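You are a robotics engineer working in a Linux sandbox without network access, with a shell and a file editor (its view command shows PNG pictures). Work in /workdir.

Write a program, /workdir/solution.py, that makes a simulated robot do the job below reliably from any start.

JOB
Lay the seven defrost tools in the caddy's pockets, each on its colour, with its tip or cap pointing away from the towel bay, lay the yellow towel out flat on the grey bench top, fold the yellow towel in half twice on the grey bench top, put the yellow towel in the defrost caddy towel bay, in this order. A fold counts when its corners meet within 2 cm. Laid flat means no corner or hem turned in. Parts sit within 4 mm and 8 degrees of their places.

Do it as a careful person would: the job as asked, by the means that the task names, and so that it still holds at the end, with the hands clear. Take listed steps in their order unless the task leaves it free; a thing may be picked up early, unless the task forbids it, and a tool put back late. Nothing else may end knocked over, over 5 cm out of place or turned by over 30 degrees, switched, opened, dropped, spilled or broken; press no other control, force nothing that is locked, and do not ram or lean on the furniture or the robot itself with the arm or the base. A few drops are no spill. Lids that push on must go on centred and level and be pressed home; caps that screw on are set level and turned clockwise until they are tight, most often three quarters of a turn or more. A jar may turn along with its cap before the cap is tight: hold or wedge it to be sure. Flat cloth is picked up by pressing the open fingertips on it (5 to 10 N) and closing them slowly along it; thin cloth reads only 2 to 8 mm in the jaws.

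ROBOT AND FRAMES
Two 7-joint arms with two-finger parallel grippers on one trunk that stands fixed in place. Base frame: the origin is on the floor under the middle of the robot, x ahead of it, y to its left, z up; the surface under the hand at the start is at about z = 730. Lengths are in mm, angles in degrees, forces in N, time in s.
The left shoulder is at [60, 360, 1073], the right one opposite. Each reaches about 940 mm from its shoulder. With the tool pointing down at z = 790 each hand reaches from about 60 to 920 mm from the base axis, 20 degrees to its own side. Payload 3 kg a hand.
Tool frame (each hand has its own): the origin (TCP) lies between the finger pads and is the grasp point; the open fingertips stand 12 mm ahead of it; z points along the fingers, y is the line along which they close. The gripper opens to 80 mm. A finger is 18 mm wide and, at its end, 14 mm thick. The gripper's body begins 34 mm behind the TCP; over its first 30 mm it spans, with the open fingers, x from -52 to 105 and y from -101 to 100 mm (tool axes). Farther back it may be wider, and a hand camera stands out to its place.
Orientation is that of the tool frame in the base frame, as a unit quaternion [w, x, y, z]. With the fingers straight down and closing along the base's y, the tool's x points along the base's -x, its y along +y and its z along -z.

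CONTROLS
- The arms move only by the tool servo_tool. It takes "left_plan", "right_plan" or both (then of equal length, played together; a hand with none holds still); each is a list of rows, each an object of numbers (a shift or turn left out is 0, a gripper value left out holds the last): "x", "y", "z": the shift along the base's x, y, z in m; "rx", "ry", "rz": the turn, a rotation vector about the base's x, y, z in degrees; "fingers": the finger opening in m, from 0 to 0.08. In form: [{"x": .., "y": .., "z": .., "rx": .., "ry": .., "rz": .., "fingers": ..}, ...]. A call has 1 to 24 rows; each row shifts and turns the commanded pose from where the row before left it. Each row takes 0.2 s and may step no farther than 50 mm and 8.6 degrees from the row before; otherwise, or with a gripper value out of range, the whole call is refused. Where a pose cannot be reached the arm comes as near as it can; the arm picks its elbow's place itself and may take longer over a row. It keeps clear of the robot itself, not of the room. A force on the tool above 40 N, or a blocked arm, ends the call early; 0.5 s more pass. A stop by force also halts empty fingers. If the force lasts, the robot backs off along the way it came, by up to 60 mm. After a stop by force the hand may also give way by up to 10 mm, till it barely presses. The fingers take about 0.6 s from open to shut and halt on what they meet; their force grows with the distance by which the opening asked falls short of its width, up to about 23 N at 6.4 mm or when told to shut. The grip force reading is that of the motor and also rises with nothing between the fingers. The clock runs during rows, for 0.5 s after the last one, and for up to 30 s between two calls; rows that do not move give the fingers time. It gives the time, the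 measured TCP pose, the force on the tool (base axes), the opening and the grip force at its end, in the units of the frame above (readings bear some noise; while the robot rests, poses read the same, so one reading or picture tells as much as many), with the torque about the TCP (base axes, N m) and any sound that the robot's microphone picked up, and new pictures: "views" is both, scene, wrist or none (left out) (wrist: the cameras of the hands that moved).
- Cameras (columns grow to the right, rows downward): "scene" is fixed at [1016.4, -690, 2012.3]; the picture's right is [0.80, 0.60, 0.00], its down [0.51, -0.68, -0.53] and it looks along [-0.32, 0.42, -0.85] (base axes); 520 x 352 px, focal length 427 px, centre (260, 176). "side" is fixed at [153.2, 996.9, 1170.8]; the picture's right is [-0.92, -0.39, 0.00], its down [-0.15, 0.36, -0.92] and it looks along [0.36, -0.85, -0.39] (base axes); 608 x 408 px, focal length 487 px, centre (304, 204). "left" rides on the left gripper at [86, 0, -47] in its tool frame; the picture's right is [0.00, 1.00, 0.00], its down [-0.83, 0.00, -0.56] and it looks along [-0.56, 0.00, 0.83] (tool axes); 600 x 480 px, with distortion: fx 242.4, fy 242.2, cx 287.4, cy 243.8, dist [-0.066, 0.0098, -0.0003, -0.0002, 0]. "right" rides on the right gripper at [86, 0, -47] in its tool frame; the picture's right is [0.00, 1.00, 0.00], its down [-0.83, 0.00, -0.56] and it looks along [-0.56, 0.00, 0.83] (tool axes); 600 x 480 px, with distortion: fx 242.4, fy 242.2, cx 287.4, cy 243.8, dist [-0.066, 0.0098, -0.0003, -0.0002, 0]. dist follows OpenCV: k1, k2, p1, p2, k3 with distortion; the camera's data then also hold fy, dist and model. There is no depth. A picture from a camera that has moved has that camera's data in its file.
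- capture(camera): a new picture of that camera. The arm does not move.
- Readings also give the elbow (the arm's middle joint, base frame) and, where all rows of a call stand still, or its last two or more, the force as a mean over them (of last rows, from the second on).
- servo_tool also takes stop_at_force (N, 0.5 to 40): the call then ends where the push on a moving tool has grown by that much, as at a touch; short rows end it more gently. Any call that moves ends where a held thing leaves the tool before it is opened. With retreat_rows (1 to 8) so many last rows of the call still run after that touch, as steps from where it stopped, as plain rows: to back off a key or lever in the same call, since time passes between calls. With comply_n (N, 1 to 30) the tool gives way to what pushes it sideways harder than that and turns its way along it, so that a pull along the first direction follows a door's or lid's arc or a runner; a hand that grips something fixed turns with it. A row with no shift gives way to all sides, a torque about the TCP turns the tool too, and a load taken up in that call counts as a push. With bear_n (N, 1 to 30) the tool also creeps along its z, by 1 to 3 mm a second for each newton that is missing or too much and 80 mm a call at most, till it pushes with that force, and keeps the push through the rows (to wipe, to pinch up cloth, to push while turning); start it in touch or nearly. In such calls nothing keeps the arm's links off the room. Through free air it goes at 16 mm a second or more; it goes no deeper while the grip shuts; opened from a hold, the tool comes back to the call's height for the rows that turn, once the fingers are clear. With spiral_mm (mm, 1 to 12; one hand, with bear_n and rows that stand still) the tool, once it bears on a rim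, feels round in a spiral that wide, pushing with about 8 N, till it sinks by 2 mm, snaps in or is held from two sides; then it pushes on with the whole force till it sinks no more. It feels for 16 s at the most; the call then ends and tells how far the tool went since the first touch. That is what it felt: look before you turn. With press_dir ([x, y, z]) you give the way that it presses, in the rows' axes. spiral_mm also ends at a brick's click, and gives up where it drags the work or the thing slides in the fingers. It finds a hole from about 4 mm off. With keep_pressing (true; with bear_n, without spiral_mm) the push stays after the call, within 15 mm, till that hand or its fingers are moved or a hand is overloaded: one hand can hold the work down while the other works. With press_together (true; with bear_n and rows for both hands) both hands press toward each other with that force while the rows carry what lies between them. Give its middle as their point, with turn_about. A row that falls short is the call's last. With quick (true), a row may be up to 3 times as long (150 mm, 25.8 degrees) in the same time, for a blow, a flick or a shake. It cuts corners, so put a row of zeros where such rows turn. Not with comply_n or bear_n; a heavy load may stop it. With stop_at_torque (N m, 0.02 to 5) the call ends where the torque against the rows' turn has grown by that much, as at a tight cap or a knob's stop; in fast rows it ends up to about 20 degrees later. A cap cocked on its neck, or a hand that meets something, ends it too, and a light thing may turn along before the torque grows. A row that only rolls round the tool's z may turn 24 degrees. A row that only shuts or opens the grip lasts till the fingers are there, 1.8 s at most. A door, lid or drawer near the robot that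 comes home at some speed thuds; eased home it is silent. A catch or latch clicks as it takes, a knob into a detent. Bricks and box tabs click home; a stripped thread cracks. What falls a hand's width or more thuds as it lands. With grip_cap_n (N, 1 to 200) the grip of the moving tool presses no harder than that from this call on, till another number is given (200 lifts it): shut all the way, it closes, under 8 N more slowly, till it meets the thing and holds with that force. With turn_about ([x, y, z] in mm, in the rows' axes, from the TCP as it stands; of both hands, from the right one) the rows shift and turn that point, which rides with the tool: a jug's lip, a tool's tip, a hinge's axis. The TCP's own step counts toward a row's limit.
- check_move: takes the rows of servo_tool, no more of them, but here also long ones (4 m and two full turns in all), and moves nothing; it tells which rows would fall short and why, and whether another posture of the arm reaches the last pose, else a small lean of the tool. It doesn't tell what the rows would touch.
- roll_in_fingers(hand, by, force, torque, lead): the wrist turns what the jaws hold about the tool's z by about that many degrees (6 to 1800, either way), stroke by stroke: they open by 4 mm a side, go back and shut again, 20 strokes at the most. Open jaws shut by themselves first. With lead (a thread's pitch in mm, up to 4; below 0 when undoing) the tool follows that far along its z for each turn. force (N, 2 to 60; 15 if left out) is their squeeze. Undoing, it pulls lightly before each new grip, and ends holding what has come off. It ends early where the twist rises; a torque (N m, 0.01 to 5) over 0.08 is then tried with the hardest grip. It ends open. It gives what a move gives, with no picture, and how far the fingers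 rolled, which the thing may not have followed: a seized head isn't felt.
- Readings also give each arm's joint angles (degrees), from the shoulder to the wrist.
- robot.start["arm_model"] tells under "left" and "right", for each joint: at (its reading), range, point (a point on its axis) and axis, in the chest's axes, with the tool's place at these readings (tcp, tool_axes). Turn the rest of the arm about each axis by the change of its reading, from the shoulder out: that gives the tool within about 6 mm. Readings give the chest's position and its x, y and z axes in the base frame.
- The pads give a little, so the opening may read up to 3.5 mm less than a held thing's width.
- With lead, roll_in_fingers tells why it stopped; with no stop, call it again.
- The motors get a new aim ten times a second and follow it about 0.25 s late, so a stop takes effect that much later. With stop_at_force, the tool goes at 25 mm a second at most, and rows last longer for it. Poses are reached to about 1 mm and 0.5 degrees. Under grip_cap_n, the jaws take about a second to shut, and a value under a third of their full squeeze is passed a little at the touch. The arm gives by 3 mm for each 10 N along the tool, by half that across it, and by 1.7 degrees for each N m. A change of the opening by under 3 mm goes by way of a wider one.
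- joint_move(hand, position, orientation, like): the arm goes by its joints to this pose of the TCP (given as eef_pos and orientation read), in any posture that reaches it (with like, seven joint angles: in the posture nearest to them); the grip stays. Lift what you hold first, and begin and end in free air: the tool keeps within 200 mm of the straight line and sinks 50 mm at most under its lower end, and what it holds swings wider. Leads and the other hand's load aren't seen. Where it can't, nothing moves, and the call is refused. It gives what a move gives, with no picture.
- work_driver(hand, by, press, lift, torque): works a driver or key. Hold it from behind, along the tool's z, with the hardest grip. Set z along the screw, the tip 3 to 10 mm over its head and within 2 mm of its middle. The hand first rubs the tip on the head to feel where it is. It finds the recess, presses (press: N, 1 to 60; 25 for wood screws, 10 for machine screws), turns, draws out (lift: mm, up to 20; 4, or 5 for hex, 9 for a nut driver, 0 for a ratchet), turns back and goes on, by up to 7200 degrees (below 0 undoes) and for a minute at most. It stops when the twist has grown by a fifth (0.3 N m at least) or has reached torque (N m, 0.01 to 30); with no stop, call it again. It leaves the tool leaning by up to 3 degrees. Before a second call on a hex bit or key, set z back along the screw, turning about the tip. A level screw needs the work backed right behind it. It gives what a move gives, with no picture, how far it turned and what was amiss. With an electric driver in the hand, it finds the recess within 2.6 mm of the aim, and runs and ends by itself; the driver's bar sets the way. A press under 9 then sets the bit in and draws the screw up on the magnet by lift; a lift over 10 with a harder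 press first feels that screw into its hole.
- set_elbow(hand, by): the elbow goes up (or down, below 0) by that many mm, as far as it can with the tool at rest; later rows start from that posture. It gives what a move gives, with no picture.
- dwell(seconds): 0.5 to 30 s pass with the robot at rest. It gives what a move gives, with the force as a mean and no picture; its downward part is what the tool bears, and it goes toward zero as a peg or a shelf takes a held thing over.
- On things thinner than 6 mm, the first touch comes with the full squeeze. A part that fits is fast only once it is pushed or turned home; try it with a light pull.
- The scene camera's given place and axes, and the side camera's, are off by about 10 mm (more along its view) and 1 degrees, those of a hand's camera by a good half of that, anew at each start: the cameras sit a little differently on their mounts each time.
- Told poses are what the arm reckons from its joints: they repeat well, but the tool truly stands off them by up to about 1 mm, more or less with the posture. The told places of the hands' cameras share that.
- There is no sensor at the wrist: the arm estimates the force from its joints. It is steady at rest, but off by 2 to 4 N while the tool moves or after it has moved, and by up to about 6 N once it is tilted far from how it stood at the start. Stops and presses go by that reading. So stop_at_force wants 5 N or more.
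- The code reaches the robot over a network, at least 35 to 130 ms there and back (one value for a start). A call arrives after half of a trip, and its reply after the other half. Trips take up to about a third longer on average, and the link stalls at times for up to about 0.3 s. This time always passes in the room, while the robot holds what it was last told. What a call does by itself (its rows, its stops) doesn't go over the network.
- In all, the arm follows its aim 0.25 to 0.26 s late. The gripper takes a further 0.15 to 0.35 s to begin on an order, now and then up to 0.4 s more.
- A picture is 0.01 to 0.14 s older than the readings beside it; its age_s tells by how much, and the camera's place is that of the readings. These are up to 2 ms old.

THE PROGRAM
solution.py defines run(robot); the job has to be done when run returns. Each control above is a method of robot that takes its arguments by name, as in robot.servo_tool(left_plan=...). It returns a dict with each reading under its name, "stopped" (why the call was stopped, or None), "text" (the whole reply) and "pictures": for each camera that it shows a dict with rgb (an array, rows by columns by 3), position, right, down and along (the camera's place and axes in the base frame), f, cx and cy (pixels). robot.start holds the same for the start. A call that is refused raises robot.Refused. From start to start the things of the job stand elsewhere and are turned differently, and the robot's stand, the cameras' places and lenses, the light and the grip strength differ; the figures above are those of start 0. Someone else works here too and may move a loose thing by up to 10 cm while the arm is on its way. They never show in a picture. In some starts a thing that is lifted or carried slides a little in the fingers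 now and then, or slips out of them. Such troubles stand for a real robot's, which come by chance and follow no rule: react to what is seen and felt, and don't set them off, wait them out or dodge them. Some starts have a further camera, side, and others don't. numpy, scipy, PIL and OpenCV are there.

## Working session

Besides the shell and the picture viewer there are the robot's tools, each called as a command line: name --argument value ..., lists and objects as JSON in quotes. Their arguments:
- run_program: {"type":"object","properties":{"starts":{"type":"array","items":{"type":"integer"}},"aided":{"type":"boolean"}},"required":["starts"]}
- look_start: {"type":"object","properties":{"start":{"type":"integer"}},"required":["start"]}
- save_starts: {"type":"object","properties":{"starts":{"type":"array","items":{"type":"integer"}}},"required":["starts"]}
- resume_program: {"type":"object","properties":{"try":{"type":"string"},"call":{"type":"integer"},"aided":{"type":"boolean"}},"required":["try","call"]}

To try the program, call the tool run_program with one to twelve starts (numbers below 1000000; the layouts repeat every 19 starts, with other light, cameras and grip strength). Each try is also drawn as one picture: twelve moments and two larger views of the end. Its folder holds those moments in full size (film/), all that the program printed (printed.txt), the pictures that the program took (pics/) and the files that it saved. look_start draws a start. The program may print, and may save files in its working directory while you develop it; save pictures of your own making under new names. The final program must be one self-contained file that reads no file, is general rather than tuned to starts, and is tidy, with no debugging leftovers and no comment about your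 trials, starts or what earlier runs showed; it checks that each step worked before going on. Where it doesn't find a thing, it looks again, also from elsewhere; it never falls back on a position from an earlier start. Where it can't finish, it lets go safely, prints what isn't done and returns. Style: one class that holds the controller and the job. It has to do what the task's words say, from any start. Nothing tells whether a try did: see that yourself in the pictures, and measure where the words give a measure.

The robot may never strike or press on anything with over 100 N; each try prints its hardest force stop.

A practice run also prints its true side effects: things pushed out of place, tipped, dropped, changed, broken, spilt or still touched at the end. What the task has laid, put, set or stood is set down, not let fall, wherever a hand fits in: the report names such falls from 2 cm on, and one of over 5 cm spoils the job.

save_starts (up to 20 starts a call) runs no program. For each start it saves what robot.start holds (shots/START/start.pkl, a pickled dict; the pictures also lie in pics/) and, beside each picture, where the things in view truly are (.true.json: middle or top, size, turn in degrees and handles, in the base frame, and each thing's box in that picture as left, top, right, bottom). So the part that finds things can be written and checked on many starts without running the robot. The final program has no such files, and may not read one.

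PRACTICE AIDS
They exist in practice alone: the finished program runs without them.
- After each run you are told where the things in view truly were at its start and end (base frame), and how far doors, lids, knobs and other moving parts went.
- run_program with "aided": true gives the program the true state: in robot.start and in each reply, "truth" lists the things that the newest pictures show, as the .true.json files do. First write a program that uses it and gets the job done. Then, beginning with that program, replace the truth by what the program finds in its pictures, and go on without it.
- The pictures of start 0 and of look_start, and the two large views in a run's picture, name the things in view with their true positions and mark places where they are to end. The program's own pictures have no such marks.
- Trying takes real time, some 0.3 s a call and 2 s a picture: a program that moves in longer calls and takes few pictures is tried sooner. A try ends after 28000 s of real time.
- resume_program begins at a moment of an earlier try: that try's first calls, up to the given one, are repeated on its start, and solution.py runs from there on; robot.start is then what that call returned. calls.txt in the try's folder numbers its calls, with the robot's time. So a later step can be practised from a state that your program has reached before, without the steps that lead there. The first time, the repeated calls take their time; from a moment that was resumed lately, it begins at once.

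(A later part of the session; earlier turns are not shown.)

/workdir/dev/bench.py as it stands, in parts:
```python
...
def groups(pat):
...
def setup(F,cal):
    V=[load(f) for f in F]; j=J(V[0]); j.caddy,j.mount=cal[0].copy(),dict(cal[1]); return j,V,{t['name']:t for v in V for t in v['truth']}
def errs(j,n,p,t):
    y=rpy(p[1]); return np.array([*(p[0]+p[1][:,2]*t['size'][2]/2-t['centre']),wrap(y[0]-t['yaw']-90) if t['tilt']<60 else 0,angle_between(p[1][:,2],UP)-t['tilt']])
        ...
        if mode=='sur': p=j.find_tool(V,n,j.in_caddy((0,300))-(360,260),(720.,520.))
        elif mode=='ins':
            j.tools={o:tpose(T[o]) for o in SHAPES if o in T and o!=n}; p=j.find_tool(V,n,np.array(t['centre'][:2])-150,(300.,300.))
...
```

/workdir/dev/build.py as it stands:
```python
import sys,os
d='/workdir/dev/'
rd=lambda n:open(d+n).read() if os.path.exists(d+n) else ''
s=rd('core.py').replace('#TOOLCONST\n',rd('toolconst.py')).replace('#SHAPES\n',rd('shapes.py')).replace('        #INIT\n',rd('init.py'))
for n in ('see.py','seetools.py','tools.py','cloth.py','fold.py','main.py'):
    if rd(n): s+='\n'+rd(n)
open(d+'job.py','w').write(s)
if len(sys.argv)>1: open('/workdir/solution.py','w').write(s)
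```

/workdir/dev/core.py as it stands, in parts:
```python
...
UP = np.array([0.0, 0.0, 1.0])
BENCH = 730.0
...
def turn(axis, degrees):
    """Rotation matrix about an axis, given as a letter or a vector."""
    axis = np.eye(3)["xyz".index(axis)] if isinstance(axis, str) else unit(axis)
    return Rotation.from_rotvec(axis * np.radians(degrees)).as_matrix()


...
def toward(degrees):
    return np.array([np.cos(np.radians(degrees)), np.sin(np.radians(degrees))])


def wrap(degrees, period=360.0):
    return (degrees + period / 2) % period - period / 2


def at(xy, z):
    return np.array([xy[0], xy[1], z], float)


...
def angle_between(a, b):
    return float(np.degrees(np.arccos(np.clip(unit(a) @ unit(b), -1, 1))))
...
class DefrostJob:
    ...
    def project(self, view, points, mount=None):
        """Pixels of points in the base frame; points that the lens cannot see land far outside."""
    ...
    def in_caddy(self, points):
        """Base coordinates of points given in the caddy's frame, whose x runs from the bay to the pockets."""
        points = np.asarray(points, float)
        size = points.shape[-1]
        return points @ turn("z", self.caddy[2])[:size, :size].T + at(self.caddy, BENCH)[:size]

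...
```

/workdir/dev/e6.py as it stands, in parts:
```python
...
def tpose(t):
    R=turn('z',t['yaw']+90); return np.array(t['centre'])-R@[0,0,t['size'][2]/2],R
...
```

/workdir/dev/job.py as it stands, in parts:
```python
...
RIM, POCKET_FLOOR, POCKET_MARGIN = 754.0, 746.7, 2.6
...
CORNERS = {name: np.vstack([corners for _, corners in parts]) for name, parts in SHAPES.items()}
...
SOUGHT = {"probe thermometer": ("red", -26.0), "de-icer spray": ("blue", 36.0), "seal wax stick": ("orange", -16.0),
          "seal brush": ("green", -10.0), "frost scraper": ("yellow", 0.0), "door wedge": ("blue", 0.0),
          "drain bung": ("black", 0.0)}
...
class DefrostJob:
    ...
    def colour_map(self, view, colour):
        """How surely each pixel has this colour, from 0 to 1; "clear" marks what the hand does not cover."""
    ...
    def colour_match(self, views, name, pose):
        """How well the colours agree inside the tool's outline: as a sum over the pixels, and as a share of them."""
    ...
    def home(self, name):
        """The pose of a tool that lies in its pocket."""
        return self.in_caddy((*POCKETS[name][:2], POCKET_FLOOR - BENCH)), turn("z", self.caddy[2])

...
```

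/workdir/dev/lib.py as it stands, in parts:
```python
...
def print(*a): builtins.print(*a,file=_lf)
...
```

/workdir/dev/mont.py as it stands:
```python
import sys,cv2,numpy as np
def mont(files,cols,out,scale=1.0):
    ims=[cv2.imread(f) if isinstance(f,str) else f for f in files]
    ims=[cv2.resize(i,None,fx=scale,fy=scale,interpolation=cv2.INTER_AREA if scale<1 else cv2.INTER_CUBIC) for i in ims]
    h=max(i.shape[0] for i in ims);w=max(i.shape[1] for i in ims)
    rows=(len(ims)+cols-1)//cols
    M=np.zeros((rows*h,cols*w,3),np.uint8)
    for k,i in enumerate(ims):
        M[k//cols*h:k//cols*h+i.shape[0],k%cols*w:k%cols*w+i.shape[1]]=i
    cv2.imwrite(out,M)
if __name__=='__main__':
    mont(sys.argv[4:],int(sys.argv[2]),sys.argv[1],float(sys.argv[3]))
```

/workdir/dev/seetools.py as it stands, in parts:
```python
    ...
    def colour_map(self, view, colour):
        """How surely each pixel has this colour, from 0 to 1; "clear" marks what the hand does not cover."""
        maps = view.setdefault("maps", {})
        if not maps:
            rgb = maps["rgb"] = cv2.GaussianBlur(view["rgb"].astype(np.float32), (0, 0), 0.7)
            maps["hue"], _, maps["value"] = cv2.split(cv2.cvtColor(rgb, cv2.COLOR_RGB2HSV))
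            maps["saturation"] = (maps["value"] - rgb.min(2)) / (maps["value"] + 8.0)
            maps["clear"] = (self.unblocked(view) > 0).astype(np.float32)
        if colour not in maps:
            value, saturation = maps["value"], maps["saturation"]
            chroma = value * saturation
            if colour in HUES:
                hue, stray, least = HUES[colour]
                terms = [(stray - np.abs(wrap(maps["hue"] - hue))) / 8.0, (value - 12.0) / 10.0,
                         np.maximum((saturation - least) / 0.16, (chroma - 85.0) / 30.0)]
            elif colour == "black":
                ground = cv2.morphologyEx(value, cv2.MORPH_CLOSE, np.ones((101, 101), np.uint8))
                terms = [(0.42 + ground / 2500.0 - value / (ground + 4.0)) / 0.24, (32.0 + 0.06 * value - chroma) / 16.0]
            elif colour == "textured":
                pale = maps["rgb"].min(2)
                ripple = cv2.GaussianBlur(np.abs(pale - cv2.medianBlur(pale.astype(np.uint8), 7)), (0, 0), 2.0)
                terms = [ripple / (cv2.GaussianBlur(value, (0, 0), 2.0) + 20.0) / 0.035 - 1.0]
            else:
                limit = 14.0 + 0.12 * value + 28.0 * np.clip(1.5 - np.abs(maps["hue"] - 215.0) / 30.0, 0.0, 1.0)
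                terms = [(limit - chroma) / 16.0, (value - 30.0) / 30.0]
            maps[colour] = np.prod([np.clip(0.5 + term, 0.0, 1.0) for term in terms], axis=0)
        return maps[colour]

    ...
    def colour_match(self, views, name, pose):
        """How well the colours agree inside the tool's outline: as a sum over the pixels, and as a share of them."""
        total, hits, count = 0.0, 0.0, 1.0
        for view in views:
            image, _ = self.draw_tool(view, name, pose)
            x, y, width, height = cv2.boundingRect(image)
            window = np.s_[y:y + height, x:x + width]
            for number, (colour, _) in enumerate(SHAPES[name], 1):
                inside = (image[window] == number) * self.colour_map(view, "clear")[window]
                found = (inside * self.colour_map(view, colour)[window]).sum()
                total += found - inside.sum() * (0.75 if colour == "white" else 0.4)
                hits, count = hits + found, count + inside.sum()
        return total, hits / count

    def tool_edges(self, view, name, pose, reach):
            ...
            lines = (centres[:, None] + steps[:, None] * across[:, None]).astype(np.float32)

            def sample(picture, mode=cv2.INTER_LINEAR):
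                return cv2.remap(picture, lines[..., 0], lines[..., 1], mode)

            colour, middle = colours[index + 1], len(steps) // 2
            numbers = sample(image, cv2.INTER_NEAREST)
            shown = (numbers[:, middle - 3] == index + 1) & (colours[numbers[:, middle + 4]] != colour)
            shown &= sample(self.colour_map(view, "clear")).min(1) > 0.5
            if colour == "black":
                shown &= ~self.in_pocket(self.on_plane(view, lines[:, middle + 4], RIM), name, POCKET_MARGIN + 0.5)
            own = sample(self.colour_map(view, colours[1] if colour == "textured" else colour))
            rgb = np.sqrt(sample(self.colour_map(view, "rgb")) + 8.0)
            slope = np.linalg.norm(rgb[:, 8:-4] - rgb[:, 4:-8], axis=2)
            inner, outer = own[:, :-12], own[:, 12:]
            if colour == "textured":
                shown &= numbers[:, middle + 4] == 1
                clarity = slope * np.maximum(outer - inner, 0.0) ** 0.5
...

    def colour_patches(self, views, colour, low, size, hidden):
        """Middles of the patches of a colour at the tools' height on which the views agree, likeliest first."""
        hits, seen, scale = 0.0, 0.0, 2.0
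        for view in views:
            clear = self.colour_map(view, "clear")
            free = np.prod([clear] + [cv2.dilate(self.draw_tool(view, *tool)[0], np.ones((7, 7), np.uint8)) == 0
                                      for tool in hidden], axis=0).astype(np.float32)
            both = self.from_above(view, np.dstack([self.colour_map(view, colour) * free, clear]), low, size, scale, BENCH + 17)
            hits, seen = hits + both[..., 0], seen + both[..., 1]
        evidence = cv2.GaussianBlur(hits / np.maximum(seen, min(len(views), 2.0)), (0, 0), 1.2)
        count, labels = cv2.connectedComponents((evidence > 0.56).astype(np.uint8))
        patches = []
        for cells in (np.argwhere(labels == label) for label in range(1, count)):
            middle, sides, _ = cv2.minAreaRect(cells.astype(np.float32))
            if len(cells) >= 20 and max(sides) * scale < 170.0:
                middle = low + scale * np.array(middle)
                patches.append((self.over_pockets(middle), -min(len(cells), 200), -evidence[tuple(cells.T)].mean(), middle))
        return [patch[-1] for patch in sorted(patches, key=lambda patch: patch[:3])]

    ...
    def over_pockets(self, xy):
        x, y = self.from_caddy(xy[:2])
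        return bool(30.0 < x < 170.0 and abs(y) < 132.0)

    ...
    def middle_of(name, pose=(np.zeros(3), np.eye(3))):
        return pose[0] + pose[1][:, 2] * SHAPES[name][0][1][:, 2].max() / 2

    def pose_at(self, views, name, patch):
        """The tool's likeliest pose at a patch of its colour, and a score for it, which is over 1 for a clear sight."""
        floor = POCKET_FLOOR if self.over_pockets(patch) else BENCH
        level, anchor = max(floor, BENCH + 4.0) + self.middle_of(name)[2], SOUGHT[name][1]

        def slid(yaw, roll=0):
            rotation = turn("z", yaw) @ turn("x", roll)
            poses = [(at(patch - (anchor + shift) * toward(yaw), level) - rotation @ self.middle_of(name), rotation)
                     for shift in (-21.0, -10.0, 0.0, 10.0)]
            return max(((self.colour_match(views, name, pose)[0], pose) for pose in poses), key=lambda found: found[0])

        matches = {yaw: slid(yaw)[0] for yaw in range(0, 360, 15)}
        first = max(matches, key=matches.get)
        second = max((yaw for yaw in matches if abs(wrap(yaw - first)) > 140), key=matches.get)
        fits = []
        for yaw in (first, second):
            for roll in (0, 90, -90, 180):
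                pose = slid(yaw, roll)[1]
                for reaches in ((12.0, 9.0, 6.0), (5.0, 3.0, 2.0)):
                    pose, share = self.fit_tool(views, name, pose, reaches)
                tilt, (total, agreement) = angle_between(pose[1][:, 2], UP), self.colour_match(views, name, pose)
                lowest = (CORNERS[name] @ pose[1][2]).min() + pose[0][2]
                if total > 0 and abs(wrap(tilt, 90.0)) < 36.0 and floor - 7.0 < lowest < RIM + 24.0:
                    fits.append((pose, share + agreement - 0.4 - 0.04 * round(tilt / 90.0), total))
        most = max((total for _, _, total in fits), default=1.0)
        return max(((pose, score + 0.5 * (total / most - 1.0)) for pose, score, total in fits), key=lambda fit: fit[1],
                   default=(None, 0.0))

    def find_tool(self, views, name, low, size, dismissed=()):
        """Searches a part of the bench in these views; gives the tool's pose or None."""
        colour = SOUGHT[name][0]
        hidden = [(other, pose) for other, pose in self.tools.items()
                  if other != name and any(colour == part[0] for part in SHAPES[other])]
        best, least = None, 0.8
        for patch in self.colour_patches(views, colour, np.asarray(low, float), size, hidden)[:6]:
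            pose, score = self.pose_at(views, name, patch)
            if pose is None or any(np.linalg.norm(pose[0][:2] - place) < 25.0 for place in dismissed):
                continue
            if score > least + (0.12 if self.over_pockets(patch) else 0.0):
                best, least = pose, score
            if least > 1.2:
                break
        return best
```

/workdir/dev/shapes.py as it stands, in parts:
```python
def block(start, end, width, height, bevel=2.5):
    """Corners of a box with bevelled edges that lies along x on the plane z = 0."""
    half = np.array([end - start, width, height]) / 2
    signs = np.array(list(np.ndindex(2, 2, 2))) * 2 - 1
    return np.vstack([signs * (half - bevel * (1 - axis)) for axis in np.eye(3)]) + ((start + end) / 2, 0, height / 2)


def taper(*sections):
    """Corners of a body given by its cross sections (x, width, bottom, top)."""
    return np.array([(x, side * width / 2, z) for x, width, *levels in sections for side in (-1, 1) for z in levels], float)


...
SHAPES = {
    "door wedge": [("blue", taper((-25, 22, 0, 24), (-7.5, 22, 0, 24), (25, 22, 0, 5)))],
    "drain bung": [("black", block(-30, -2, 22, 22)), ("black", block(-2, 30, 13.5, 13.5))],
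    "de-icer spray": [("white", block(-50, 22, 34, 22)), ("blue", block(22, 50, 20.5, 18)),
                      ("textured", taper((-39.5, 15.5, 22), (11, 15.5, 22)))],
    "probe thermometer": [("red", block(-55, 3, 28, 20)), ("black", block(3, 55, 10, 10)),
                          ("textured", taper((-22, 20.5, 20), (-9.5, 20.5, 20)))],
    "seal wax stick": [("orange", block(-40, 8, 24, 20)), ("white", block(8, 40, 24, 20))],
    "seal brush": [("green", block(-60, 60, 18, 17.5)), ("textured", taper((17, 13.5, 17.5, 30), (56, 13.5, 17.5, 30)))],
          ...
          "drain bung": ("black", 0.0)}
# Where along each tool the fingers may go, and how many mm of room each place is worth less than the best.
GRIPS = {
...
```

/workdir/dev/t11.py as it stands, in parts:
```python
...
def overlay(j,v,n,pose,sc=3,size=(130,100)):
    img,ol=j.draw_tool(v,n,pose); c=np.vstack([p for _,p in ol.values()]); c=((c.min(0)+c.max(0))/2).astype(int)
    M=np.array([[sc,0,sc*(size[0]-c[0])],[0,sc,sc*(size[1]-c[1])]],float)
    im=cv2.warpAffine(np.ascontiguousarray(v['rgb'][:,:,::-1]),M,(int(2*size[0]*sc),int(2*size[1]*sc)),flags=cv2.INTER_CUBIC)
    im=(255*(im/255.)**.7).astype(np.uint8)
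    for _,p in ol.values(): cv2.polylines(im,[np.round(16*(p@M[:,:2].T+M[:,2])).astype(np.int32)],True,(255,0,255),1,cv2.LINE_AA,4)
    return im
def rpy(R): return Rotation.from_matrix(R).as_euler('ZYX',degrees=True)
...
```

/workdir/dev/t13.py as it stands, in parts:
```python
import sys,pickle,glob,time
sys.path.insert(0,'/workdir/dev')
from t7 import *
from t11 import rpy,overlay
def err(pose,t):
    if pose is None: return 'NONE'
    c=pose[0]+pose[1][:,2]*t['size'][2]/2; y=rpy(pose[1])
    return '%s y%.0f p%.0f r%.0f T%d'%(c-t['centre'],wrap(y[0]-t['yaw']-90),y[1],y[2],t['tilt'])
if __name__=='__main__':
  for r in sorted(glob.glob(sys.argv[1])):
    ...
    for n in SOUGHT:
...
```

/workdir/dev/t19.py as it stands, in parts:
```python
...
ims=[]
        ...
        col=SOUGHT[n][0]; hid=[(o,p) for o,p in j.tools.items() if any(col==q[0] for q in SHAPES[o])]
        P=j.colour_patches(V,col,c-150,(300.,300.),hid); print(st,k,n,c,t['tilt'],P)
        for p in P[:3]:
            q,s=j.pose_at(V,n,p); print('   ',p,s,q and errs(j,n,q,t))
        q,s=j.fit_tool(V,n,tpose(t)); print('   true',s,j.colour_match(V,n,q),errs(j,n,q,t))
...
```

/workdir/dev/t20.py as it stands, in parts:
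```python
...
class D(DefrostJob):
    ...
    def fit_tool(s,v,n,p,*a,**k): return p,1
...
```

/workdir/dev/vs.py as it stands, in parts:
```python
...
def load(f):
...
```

View /workdir/dev/m1.png

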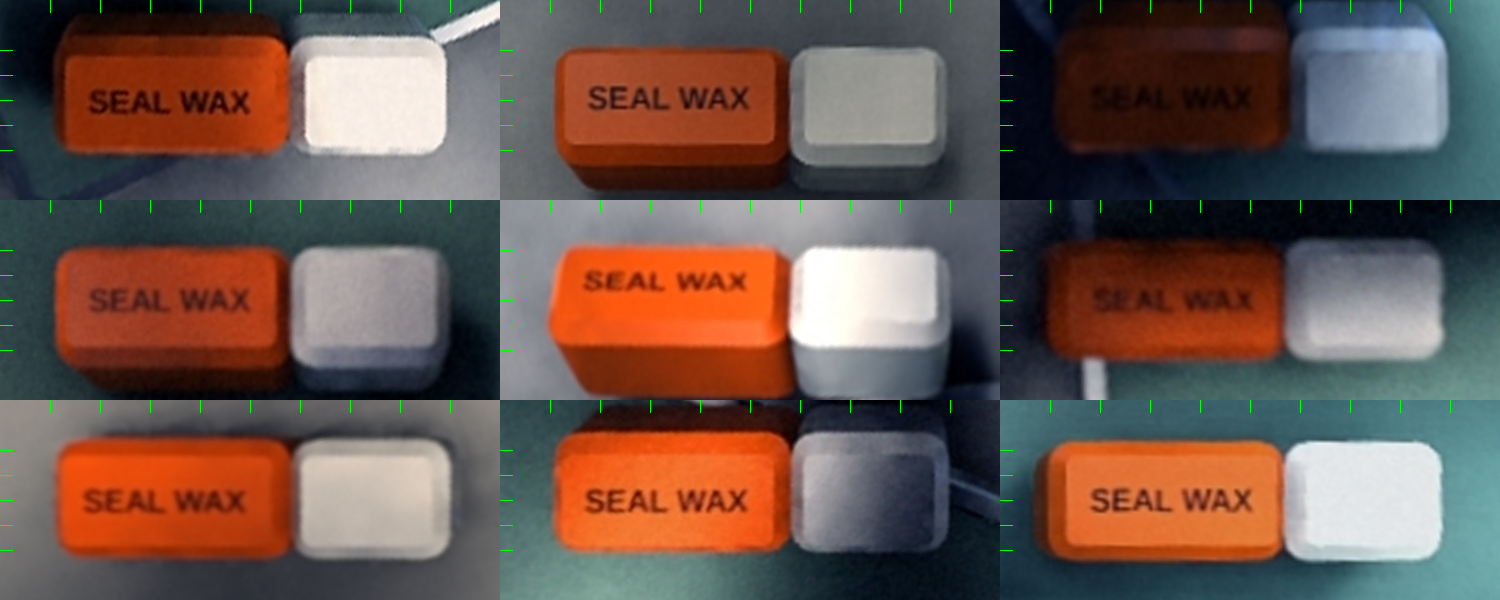

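```bash
cd /workdir; cp dev/tools.py dev/tools_028.py; cp dev/seetools.py dev/seetools_028.py; python3 - <<'E'
import re
def sub(f,a,b,n=1):
    s=open('dev/'+f).read(); assert s.count(a)>=1,(f,a); open('dev/'+f,'w').write(s.replace(a,b) if n==0 else s.replace(a,b,n))
sub('shapes.py','''("white", block(8, 40, 24, 20))],''','''("white", block(8, 40, 24, 20)),
                       ("lettered", taper((-32.5, 5.5, 20), (0, 5.5, 20)))],''')
sub('shapes.py','''# Where along each tool the fingers''','''# Where along each long tool the right hand takes it over from the left.
HANDOVER = {"de-icer spray": 12.0, "probe thermometer": 30.0, "seal wax stick": 29.0, "seal brush": 6.0, "frost scraper": 4.0}
# Where along each tool the fingers''')
sub('seetools.py','''            else:
                limit = 14.0''','''            elif colour == "lettered":
                smooth = cv2.GaussianBlur(value, (0, 0), 0.7)
                ground = cv2.morphologyEx(smooth, cv2.MORPH_CLOSE, np.ones((9, 9), np.uint8))
                terms = [cv2.GaussianBlur((ground - smooth) / (ground + 10.0), (0, 0), 1.2) / 0.05 - 1.3]
            else:
                limit = 14.0''')
sub('seetools.py','''[window]
                found =''','''[window]
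                inside *= 4.0 if colour == "lettered" else 1.0
                found =''')
# two levels
sub('seetools.py','def colour_patches(self, views, colour, low, size, hidden):','def colour_patches(self, views, colour, low, size, floor, hidden):')
sub('seetools.py','''"""Middles of the patches of a colour at the tools' height on which the views agree, likeliest first."""''','''"""Middles of the patches of a colour on which the views agree for tools at this level, likeliest first."""''')
sub('seetools.py','low, size, scale, BENCH + 17)','low, size, scale, floor + 17)')
sub('seetools.py','''    def pose_at(self, views, name, patch):''','''    def pose_at(self, views, name, patch, floor):''')
sub('seetools.py','''        floor = POCKET_FLOOR if self.over_pockets(patch) else BENCH
''','''        floor = max(floor, POCKET_FLOOR) if self.over_pockets(patch) else floor
''')
sub('seetools.py','and floor - 7.0 < lowest < RIM + 24.0:','and min(floor, POCKET_FLOOR) - 7.0 < lowest < RIM + 24.0:')
sub('seetools.py','''        for patch in self.colour_patches(views, colour, np.asarray(low, float), size, hidden)[:6]:
            pose, score = self.pose_at(views, name, patch)
''','''        patches = [(patch, floor) for floor in (BENCH, RIM + 4.0)
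                   for patch in self.colour_patches(views, colour, np.asarray(low, float), size, floor, hidden)[:5]]
        for patch, floor in patches:
            pose, score = self.pose_at(views, name, patch, floor)
''')
sub('t19.py','c-150,(300.,300.),hid)','c-150,(300.,300.),FL,hid)'); sub('t19.py','j.pose_at(V,n,p)','j.pose_at(V,n,p,FL)'); sub('t19.py','ims=[]','ims=[]; FL=float(sys.argv[3]) if len(sys.argv)>3 else 730.')
E
python3 dev/build.py; cat > dev/t23.py <<'E'
from bench import *
import time
def one(r,ks,n,others=True):
    cal=pickle.load(open('runs/'+r+'/cal.pkl','rb')); j,V,T=setup(['runs/%s/v/%03d.pkl'%(r,k) for k in ks],cal); t=T[n]
    j.tools={o:tpose(T[o]) for o in SHAPES if o in T and o!=n}; t0=time.time()
    if len(ks)==2: p=j.find_tool(V,n,np.array(t['centre'][:2])-150,(300.,300.))
    else: p=j.find_tool(V,n,j.in_caddy((0.,0.))-(290,260),(600.,520.))
    print(r,ks,n,'T',t['tilt'],p and (errs(j,n,p,t),rpy(p[1])),'%.1fs'%(time.time()-t0))
if __name__=='__main__':
    one('028_start51',(32,33),'seal wax stick'); one('028_start51',(27,28),'seal wax stick')
    for k in (29,45,61): one('028_start55',range(k,k+4),'de-icer spray')
E
python3 dev/t23.py; time python3 dev/bench.py 'runs/028_*' 'ins seal wax'
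```

```text
028_start51 (32, 33) seal wax stick T 173 (array([ 0.6,  0.4, -0.2,  0. , -1. ]), array([-100.9,   -7.4, -177.2])) 0.3s
028_start51 (27, 28) seal wax stick T 0 (array([-0.3, -0.5, -0.3,  0.5,  1.2]), array([-98.5,  -0. ,  -1.2])) 0.5s
028_start55 range(29, 33) de-icer spray T 163 None 2.8s
028_start55 range(45, 49) de-icer spray T 163 None 2.5s
028_start55 range(61, 65) de-icer spray T 163 None 3.1s
028_start38 34 seal wax stick [ 132.7 -437.     8.7  105.   -12. ] [0. 0. 0.] T12 0.00 0.00
028_start40 31 seal wax stick [   0.1 -429.2    8.7 -158.2    0. ] [-0.2  0.   0. ] T0 0.00 0.00
028_start43 31 seal wax stick [  93.5 -508.6   16.7  -21.     0. ] [0. 0. 0.] T0 0.00 0.00
028_start44 39 seal wax stick [ -40.8 -323.6    8.7 -138.9    0. ] [0.1 0.  0. ] T0 0.00 0.00
028_start45 31 seal wax stick [ 181.6 -354.7    8.7   15.1    0. ] [0.1 0.  0. ] T0 0.00 0.00
028_start49 31 seal wax stick [ 207.9 -453.    13.7    6.   -26. ] [0. 0. 0.] T26 0.00 0.00
028_start50 31 seal wax stick [  20.8 -306.3    6.5  -85.4    0.6] [ 0.6  0.6 -0.2] T0 0.41 0.43
028_start51 27 seal wax stick [  39.5 -517.3   16.7   99.     0. ] [0. 0. 0.] T0 0.00 0.00
028_start52 31 seal wax stick [ 112.  -292.    10.1  159.6    0.7] [0.6 0.6 0.2] T0 0.41 0.30
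028_start54 38 seal wax stick [ 131.8 -359.3    8.7  -90.     0. ] [-0.  0.  0.] T0 0.00 0.00
028_start55 118 seal wax stick [ 304.  -366.7   16.7   93.2    0. ] [0.2 0.  0. ] T0 0.00 0.00
028_start56 31 seal wax stick [ 132.4 -358.9    8.7  -89.9    0. ] [0.1 0.  0. ] T0 0.00 0.00
real	0m1.983s
user	0m2.313s
sys	0m0.143s
```

```bash
cd /workdir; sed -i "s/mode=='ins'/mode[:3]=='ins'/" dev/bench.py; python3 dev/bench.py 'runs/02[78]_*' 'ins seal wax'; cat > dev/t24.py <<'E'
from bench import *
from mont import mont
r='028_start55'; n='de-icer spray'
cal=pickle.load(open('runs/'+r+'/cal.pkl','rb')); j,V,T=setup(['runs/%s/v/%03d.pkl'%(r,k) for k in range(29,33)],cal); t=T[n]; print(t)
j.tools={'door wedge':j.home('door wedge')}
for fl in (730.,758.):
    P=j.colour_patches(V,'blue',j.in_caddy((0.,0.))-(290,260),(600.,520.),fl,list(j.tools.items())); print(fl,P)
    for p in P[:3]:
        q,s=j.pose_at(V,n,p,fl); print('  ',p,s,q and (errs(j,n,q,t),rpy(q[1])))
ims=[]
for yaw in (-15,0,15):
  R=turn('z',yaw)@turn('x',180); p=(np.array(t['centre'])-R@[0,0,11],R)
  for i in range(2): p,s=j.fit_tool(V,n,p)
  print(s,j.colour_match(V,n,p),errs(j,n,p,t),rpy(p[1]))
for v in V:
    ims.append(overlay(j,v,n,p,3,(60,60)))
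for v in V:
    w=dict(v); w['rgb']=(np.dstack([j.colour_map(v,'white'),j.colour_map(v,'white')*.5,j.colour_map(v,'blue')])*255).astype(np.uint8)
    ims.append(overlay(j,w,n,p,3,(60,60)))
mont(ims,4,'dev/m1.png',1)
E
python3 dev/t24.py
```

```text
027_start19 47 seal wax stick [ -0.1   0.3  -0.7  -0.1 155.6] [-105.1  -12.4  179.2] T12 0.86 0.95
027_start23 49 seal wax stick [ -0.7   0.4  -0.1  -0.1 174.2] [  90.9    0.1 -174.2] T0 0.83 0.96
027_start24 43 seal wax stick [ -1.3   0.1   0.   -0.2 174.3] [  20.8   -0.  -174.3] T0 0.79 0.96
027_start26 41 seal wax stick [ -1.    0.3   0.1   0.4 178.2] [ -14.6   -0.  -178.2] T0 0.83 0.97
027_start28 83 seal wax stick [ -0.2   0.2   0.4  -0.4 178.1] [ -18.4   -1.5 -178.8] T0 0.74 0.75
027_start32 37 seal wax stick [  0.2   0.1   0.2   0.5 178.8] [-98.5  -0.5 179. ] T0 0.80 0.96
027_start35 59 seal wax stick [ -0.3  -0.2  -0.5  -0.1 175.7] [  89.9   -0.2 -175.8] T0 0.87 0.94
027_start36 33 seal wax stick [  0.2   0.8  -0.5   0.4 174.3] [-92.6  -0.7 174.4] T0 0.85 0.97
027_start37 83 seal wax stick [ -0.   -0.7   0.3  -0.1 179.7] [ 89.9  -0.  179.7] T0 0.86 0.96
028_start45 31 seal wax stick [  0.1   1.    0.    0.4 178.9] [-14.6   0.  178.9] T0 0.89 0.96
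028_start49 31 seal wax stick [ -0.1   1.3  -1.5   0.2 137.1] [ -5.8  -0.4 163.1] T26 0.81 0.98
028_start50 31 seal wax stick [  0.7  -0.2  -0.6   0.2 178.9] [ 86.2  -0.5 179.1] T0 0.82 0.96
028_start54 38 seal wax stick [ -1.    0.6  -0.3   0.1 179.9] [  90.1   -0.1 -179.9] T0 0.90 0.97
028_start56 31 seal wax stick [ -0.2   0.4   0.1   0.2 178.2] [ 90.2  -0.1 178.2] T0 0.85 0.96
seal wax stick     10 [ 0.   0.1 -0.1  0.1  1.1] [0.6 0.5 0.5 0.3 1.4] share [69. 85.] [75. 90.]
{'name': 'de-icer spray', 'centre': [693.0, 95.0, 768.0], 'size': [34.0, 100.0, 22.0], 'yaw': 80.0, 'tilt': 163, 'foot_top_z': [742.0, 794.0]}
730.0 [array([304.2,  86.8]), array([747.7,  88.3])]
   [304.2  86.8] 0.4688191 (array([-341.4,  -30.2,  -10.3,    0. ,  -74.9]), array([144.4,   1.7, -88.1]))
   [747.7  88.3] 0.61461085 (array([ 72.2, -14.2,  -6.9,   0. ,   8. ]), array([163.8,   8.9, 178.7]))
758.0 [array([339.2, 255.8]), array([337.8,  97.8]), array([723.2,  91.8])]
   [339.2 255.8] 0.58450043 (array([-383. ,  117.1,    0.8,    0. , -162. ]), array([45.8, -0.9,  0.5]))
   [337.8  97.8] 0.59187394 (array([-322.2,  -33.5,   14.6,    0. ,  -82.7]), array([123. ,  11.2, -80.1]))
   [723.2  91.8] 0.79294354 (array([ 3.6,  9.9, -4.6,  0. ,  8.2]), array([-23.8,   8.7, 178.9]))
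0.8134655073083081 (np.float32(2741.5964), np.float32(0.9670218)) [-0.2  0.8  0.3  0.  -0.5] [  -7.8   15.5 -171.8]
0.8115537984253887 (np.float32(2747.9314), np.float32(0.96754616)) [-0.2  0.8  0.3  0.  -0.3] [  -7.9   15.6 -172.4]
0.8128157273966111 (np.float32(2739.7559), np.float32(0.9662309)) [-0.2  0.8  0.3  0.  -0.2] [  -8.    15.6 -172.7]
```

View /workdir/dev/m1.png

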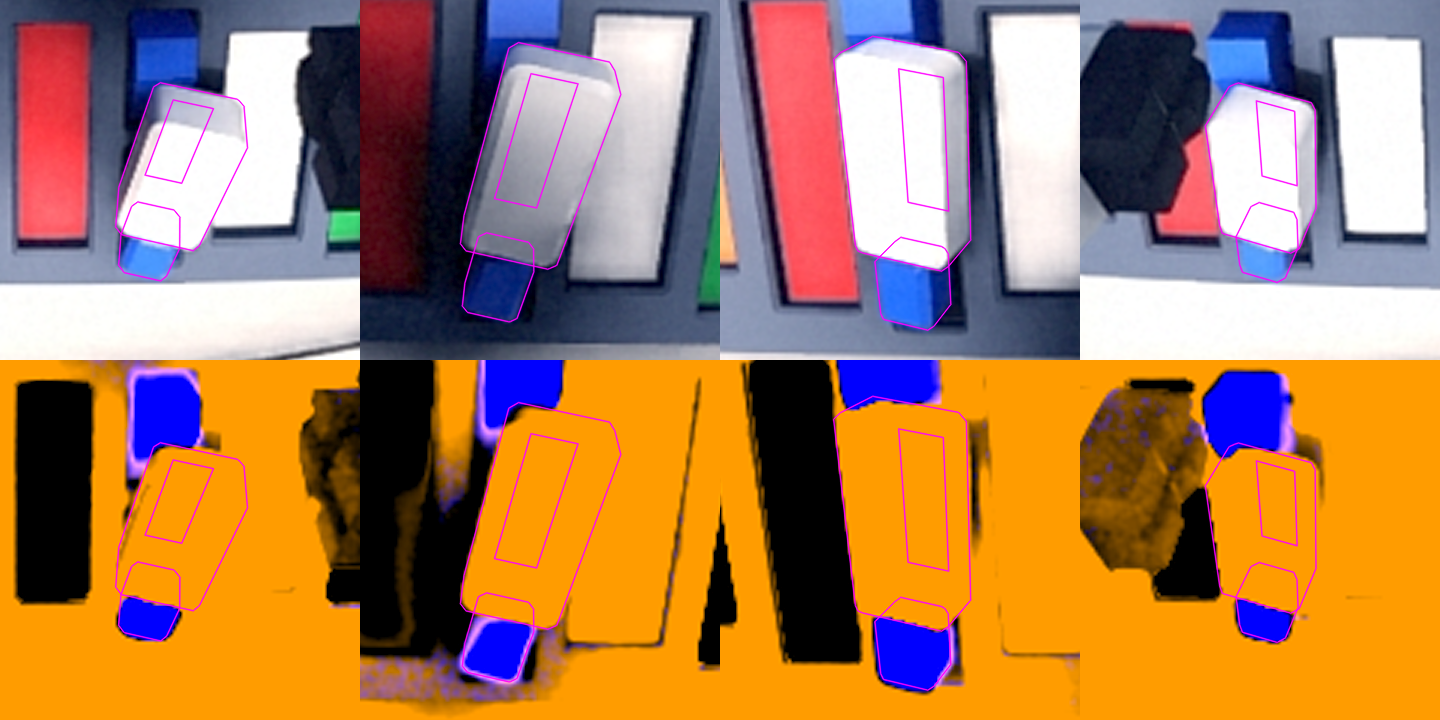

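```bash
cd /workdir; cat > dev/t22.py <<'E'
from bench import *
from t23 import one
n='seal wax stick'
def stats(j,V,p):
    out=[]
    for v in V:
        value=j.colour_map(v,'value'); 
        g=np.mgrid[-31:-1:1.,-8:8.1:.5]; P=np.stack([g[0],g[1],np.full(g[0].shape,20.)],-1)@p[1].T+p[0]; px=j.project(v,P).astype(np.float32)
        ground=cv2.morphologyEx(value,cv2.MORPH_CLOSE,np.ones((11,11),np.uint8)); d=(ground-value)/(ground+10)
        r=cv2.remap(d,px[...,0],px[...,1],1).mean(0); out.append('%.2f/%.2f'%(np.convolve(r,np.ones(9)/9,'valid').max(),r[[0,1,2,3,-1,-2,-3,-4]].mean())+' m%.2f'%cv2.remap(j.colour_map(v,'lettered'),px[...,0],px[...,1],1)[:,11:22].mean())
    return out
for r,k,tag,F,cal in groups('runs/02[78]_*'):
    if tag!='ins seal wax stick': continue
    j,V,T=setup(F,cal); p,s=j.fit_tool(V,n,tpose(T[n])); print(r[5:],stats(j,V,p),'%.2f %.2f'%(s,j.colour_match(V,n,p)[1]))
cal=pickle.load(open('runs/028_start51/cal.pkl','rb')); j,V,T=setup(['runs/028_start51/v/%03d.pkl'%k for k in (32,33)],cal); t=dict(T[n]); t['yaw']+=180
p,s=j.fit_tool(V,n,tpose(t)); print(rpy(p[1]),stats(j,V,p),s,j.colour_match(V,n,p))
E
python3 dev/t22.py
```

```text
027_start19 ['0.24/0.00 m0.76', '0.13/0.00 m0.69'] 0.75 0.87
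027_start23 ['0.20/0.00 m0.72', '0.12/0.00 m0.57'] 0.73 0.84
027_start24 ['0.22/0.00 m0.78', '0.20/0.00 m0.77'] 0.70 0.88
027_start25 ['0.27/0.00 m0.89', '0.25/0.01 m0.92'] 0.70 0.91
027_start26 ['0.13/0.00 m0.63', '0.16/0.00 m0.68'] 0.73 0.86
027_start28 ['0.05/0.00 m0.21', '0.02/0.00 m0.01'] 0.59 0.54
027_start30 ['0.17/0.00 m0.56', '0.19/0.01 m0.77'] 0.64 0.87
027_start32 ['0.23/0.01 m0.79', '0.16/0.01 m0.77'] 0.73 0.88
027_start34 ['0.24/0.00 m0.89', '0.24/0.00 m0.90'] 0.81 0.93
027_start35 ['0.22/0.00 m0.79', '0.15/0.00 m0.74'] 0.78 0.84
027_start36 ['0.20/0.00 m0.70', '0.18/0.00 m0.78'] 0.76 0.88
027_start37 ['0.24/0.00 m0.79', '0.21/0.00 m0.81'] 0.77 0.89
028_start38 ['0.25/0.01 m0.88', '0.22/0.00 m0.89'] 0.78 0.91
028_start40 ['0.28/0.00 m0.91', '0.21/0.00 m0.87'] 0.79 0.93
028_start43 ['0.25/0.00 m0.83', '0.21/0.00 m0.77'] 0.73 0.90
028_start44 ['0.24/0.04 m0.87', '0.13/0.00 m0.72'] 0.74 0.86
028_start45 ['0.23/0.00 m0.80', '0.19/0.00 m0.74'] 0.79 0.89
028_start49 ['0.20/0.00 m0.55', '0.17/0.00 m0.73'] 0.68 0.87
028_start50 ['0.13/0.01 m0.56', '0.15/0.01 m0.65'] 0.73 0.82
028_start51 ['0.21/0.00 m0.82', '0.15/0.00 m0.78'] 0.69 0.88
028_start52 ['0.22/0.01 m0.84', '0.17/0.01 m0.77'] 0.74 0.87
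028_start54 ['0.23/0.00 m0.83', '0.17/0.00 m0.78'] 0.81 0.90
028_start55 ['0.25/0.00 m0.86', '0.18/0.00 m0.78'] 0.78 0.90
028_start56 ['0.22/0.01 m0.77', '0.16/0.00 m0.73'] 0.76 0.88
[-100.9   -6.8    2.6] ['0.00/0.00 m0.00', '0.00/0.00 m0.00'] 0.6110882354256366 (np.float32(2020.887), np.float32(0.67090726))
```

```bash
cd /workdir; cat > dev/ed.py <<'E'
def sub(f,a,b,n=1):
    s=open('/workdir/dev/'+f).read(); assert s.count(a)>=1,(f,a); open('/workdir/dev/'+f,'w').write(s.replace(a,b) if n==0 else s.replace(a,b,n))
def between(f,start,end,new):
    s=open('/workdir/dev/'+f).read(); i=s.index(start); k=s.index(end,i+1) if end else len(s); open('/workdir/dev/'+f,'w').write(s[:i]+new+s[k:])
E
cd dev; python3 - <<'E'
from ed import *
sub('seetools.py','(0, 0), 1.2) / 0.05 - 1.3]','(0, 0), 2.0) / 0.02 - 1.0]')
sub('seetools.py','''shown &= sample(self.colour_map(view, "clear")).min(1) > 0.5
''','''shown &= (sample(self.colour_map(view, "clear")).min(1) > 0.5) & (colour != "lettered")
''')
between('seetools.py','    def pose_at(',None,'''    def pose_at(self, views, name, patch, floor, thorough):
        """The tool's likeliest pose at a patch of its colour, and a score for it, which is over 1 for a clear sight."""
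        floor = max(floor, POCKET_FLOOR) if self.over_pockets(patch) else floor
        level, anchor = max(floor, BENCH + 4.0) + self.middle_of(name)[2], SOUGHT[name][1]

        def slid(yaw, roll=0):
            rotation = turn("z", yaw) @ turn("x", roll)
            poses = [(at(patch - (anchor + shift) * toward(yaw), level) - rotation @ self.middle_of(name), rotation)
                     for shift in (-21.0, -10.0, 0.0, 10.0)]
            return max(((self.colour_match(views, name, pose)[0], pose) for pose in poses), key=lambda found: found[0])

        matches = {yaw: slid(yaw)[0] for yaw in range(0, 360, 15)}
        first = max(matches, key=matches.get)
        yaws = [first, max((yaw for yaw in matches if abs(wrap(yaw - first)) > 140), key=matches.get)]
        if thorough:
            shares = {yaw: self.fit_tool(views, name, slid(yaw, 180)[1], (14.0, 10.0, 6.0, 3.0))[1] for yaw in matches}
            yaws = sorted(shares, key=shares.get)[-3:]
        fits = []
        for yaw in yaws:
            for roll in (0, 90, -90, 180):
                pose = slid(yaw, roll)[1]
                for reaches in ((14.0, 10.0, 8.0),) * thorough + ((12.0, 9.0, 6.0), (5.0, 3.0, 2.0)):
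                    pose, share = self.fit_tool(views, name, pose, reaches)
                tilt, (total, agreement) = angle_between(pose[1][:, 2], UP), self.colour_match(views, name, pose)
                lowest = (CORNERS[name] @ pose[1][2]).min() + pose[0][2]
                if total > 0 and abs(pose[1][2, 0]) < 0.6 and min(floor, POCKET_FLOOR) - 7.0 < lowest < RIM + 26.0:
                    fits.append((pose, share + agreement - 0.4 - 0.04 * round(tilt / 90.0), total))
        most = max((total for _, _, total in fits), default=1.0)
        return max(((pose, score + 0.5 * (total / most - 1.0)) for pose, score, total in fits), key=lambda fit: fit[1],
                   default=(None, 0.0))

    def find_tool(self, views, name, low, size, dismissed=()):
        """Searches a part of the bench in these views, a second time if the sight is not clear; gives the pose or None."""
        colour = SOUGHT[name][0]
        hidden = [(other, pose) for other, pose in self.tools.items()
                  if other != name and any(colour == part[0] for part in SHAPES[other])]
        patches = [(patch, floor) for floor in (BENCH, RIM + 4.0)
                   for patch in self.colour_patches(views, colour, np.asarray(low, float), size, floor, hidden)[:5]]
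        best, least = None, 0.8
        for thorough in (False, True):
            for patch, floor in patches if least < 1.05 else ():
                pose, score = self.pose_at(views, name, patch, floor, thorough)
                if pose is None or any(np.linalg.norm(pose[0][:2] - place) < 25.0 for place in dismissed):
                    continue
                if score > least + 0.12 * self.over_pockets(patch) + 0.1 * thorough:
                    best, least = pose, score
                if least > 1.2:
                    break
        return best
''')
sub('t19.py','j.pose_at(V,n,p,FL)','j.pose_at(V,n,p,FL,False)')
E
cd ..; python3 dev/build.py; python3 dev/t23.py; time python3 dev/bench.py 'runs/02[78]_*' 'ins'
```

```text
028_start51 (32, 33) seal wax stick T 173 (array([ 0.6,  0.4, -0.2,  0. , -1. ]), array([-100.9,   -7.4, -177.2])) 0.3s
028_start51 (27, 28) seal wax stick T 0 (array([-0.2, -0.5, -0.4,  0.4,  0.8]), array([-98.6,  -0. ,  -0.8])) 0.3s
028_start55 range(29, 33) de-icer spray T 163 (array([-0.3,  0.8,  0.3,  0. , -0.9]), array([  -7.8,   15.5, -171. ])) 6.0s
028_start55 range(45, 49) de-icer spray T 163 (array([-0.3,  0.8,  0.3,  0. , -0.8]), array([  -7.9,   15.6, -171.3])) 5.9s
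028_start55 range(61, 65) de-icer spray T 163 (array([-0.2,  0.8,  0.3,  0. , -1.2]), array([  -7.8,   15.5, -170.2])) 8.0s
027_start23 55 seal brush [-42.4   0.1   1.7 179.7  27.1] [-178.3    0.3   27.1] T0 0.61 0.87
028_start44 39 seal wax stick [-1.4  0.4  1.6  0.6 15.6] [139.6  -0.4  15.6] T0 0.73 0.88
028_start52 42 seal brush [ -0.9  -1.1   2.3   0.  -13.4] [-101.7    0.3   76.6] T90 0.75 0.92
028_start54 15 door wedge [ -0.7  -0.3   0.1   8.6 -22.9] [142.6   0.3  -1. ] T24 0.65 0.98
028_start55 101 drain bung [ -1.8  -2.1   6.7   0.  -81.7] [162.6   8.   -2.2] T90 0.62 0.88
door wedge         22 [-0.1  0.1  0.2  0.2  0.5] [0.5 0.6 0.9 0.9 2.7] share [62. 90.] [91. 96.]
drain bung         22 [-0.1  0.2  1.  -0.1  2.1] [0.5 0.6 0.6 0.8 1.5] share [57. 45.] [79. 88.]
de-icer spray      24 [-0.2  0.2  0.4 -0.   1.2] [0.5 0.5 0.3 0.3 0.8] share [71. 89.] [82. 92.]
probe thermometer  24 [-0.   0.2  0.7 -0.1  0.8] [0.6 0.5 0.4 0.5 0.9] share [65. 72.] [79. 89.]
seal wax stick     23 [-0.1  0.2 -0.2  0.1  1.2] [0.5 0.5 0.6 0.3 3.6] share [74. 67.] [83. 94.]
frost scraper      17 [-0.2  0.4  0.6  0.   1.3] [0.8 0.5 0.6 0.2 1. ] share [77. 90.] [90. 97.]
seal brush         22 [-0.3  0.2 -0.   0.3  1.9] [0.5 0.6 1.5 0.5 1.8] share [62. 83.] [73. 91.]
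real	1m1.624s
user	1m1.198s
sys	0m0.668s
```

```bash
cd /workdir; python3 dev/t19.py 'runs/02[78]_*' "[(23,55,'seal brush'),(55,101,'drain bung'),(52,42,'seal brush')]"
```

```text
23 55 seal brush [485. 459.] 0 [array([464., 459.])]
    [464. 459.] 1.064312 [-42.4   0.1   1.7 179.7  27.1]
   true 0.6319669594607302 (np.float32(8196.621), np.float32(0.8687305)) [ 0.2 -0.1  0.8 -0.7  3.1]
52 42 seal brush [323. 454.] 90 [array([329.1, 451.2])]
    [329.1 451.2] 1.2198406 [ -0.9  -1.1   2.3   0.  -13.4]
   true 0.5261316594100438 (np.float32(3537.904), np.float32(0.6329605)) [  6.1  -2.1   6.1   0.  -84.6]
55 101 drain bung [569. 476.] 90 [array([570., 470.])]
    [570. 470.] 1.087037 [ -1.8  -2.1   6.7   0.  -81.7]
   true 0.14526434461007331 (np.float32(777.2323), np.float32(0.53674215)) [  2.7   0.3  -2.6   0.  -89. ]
```

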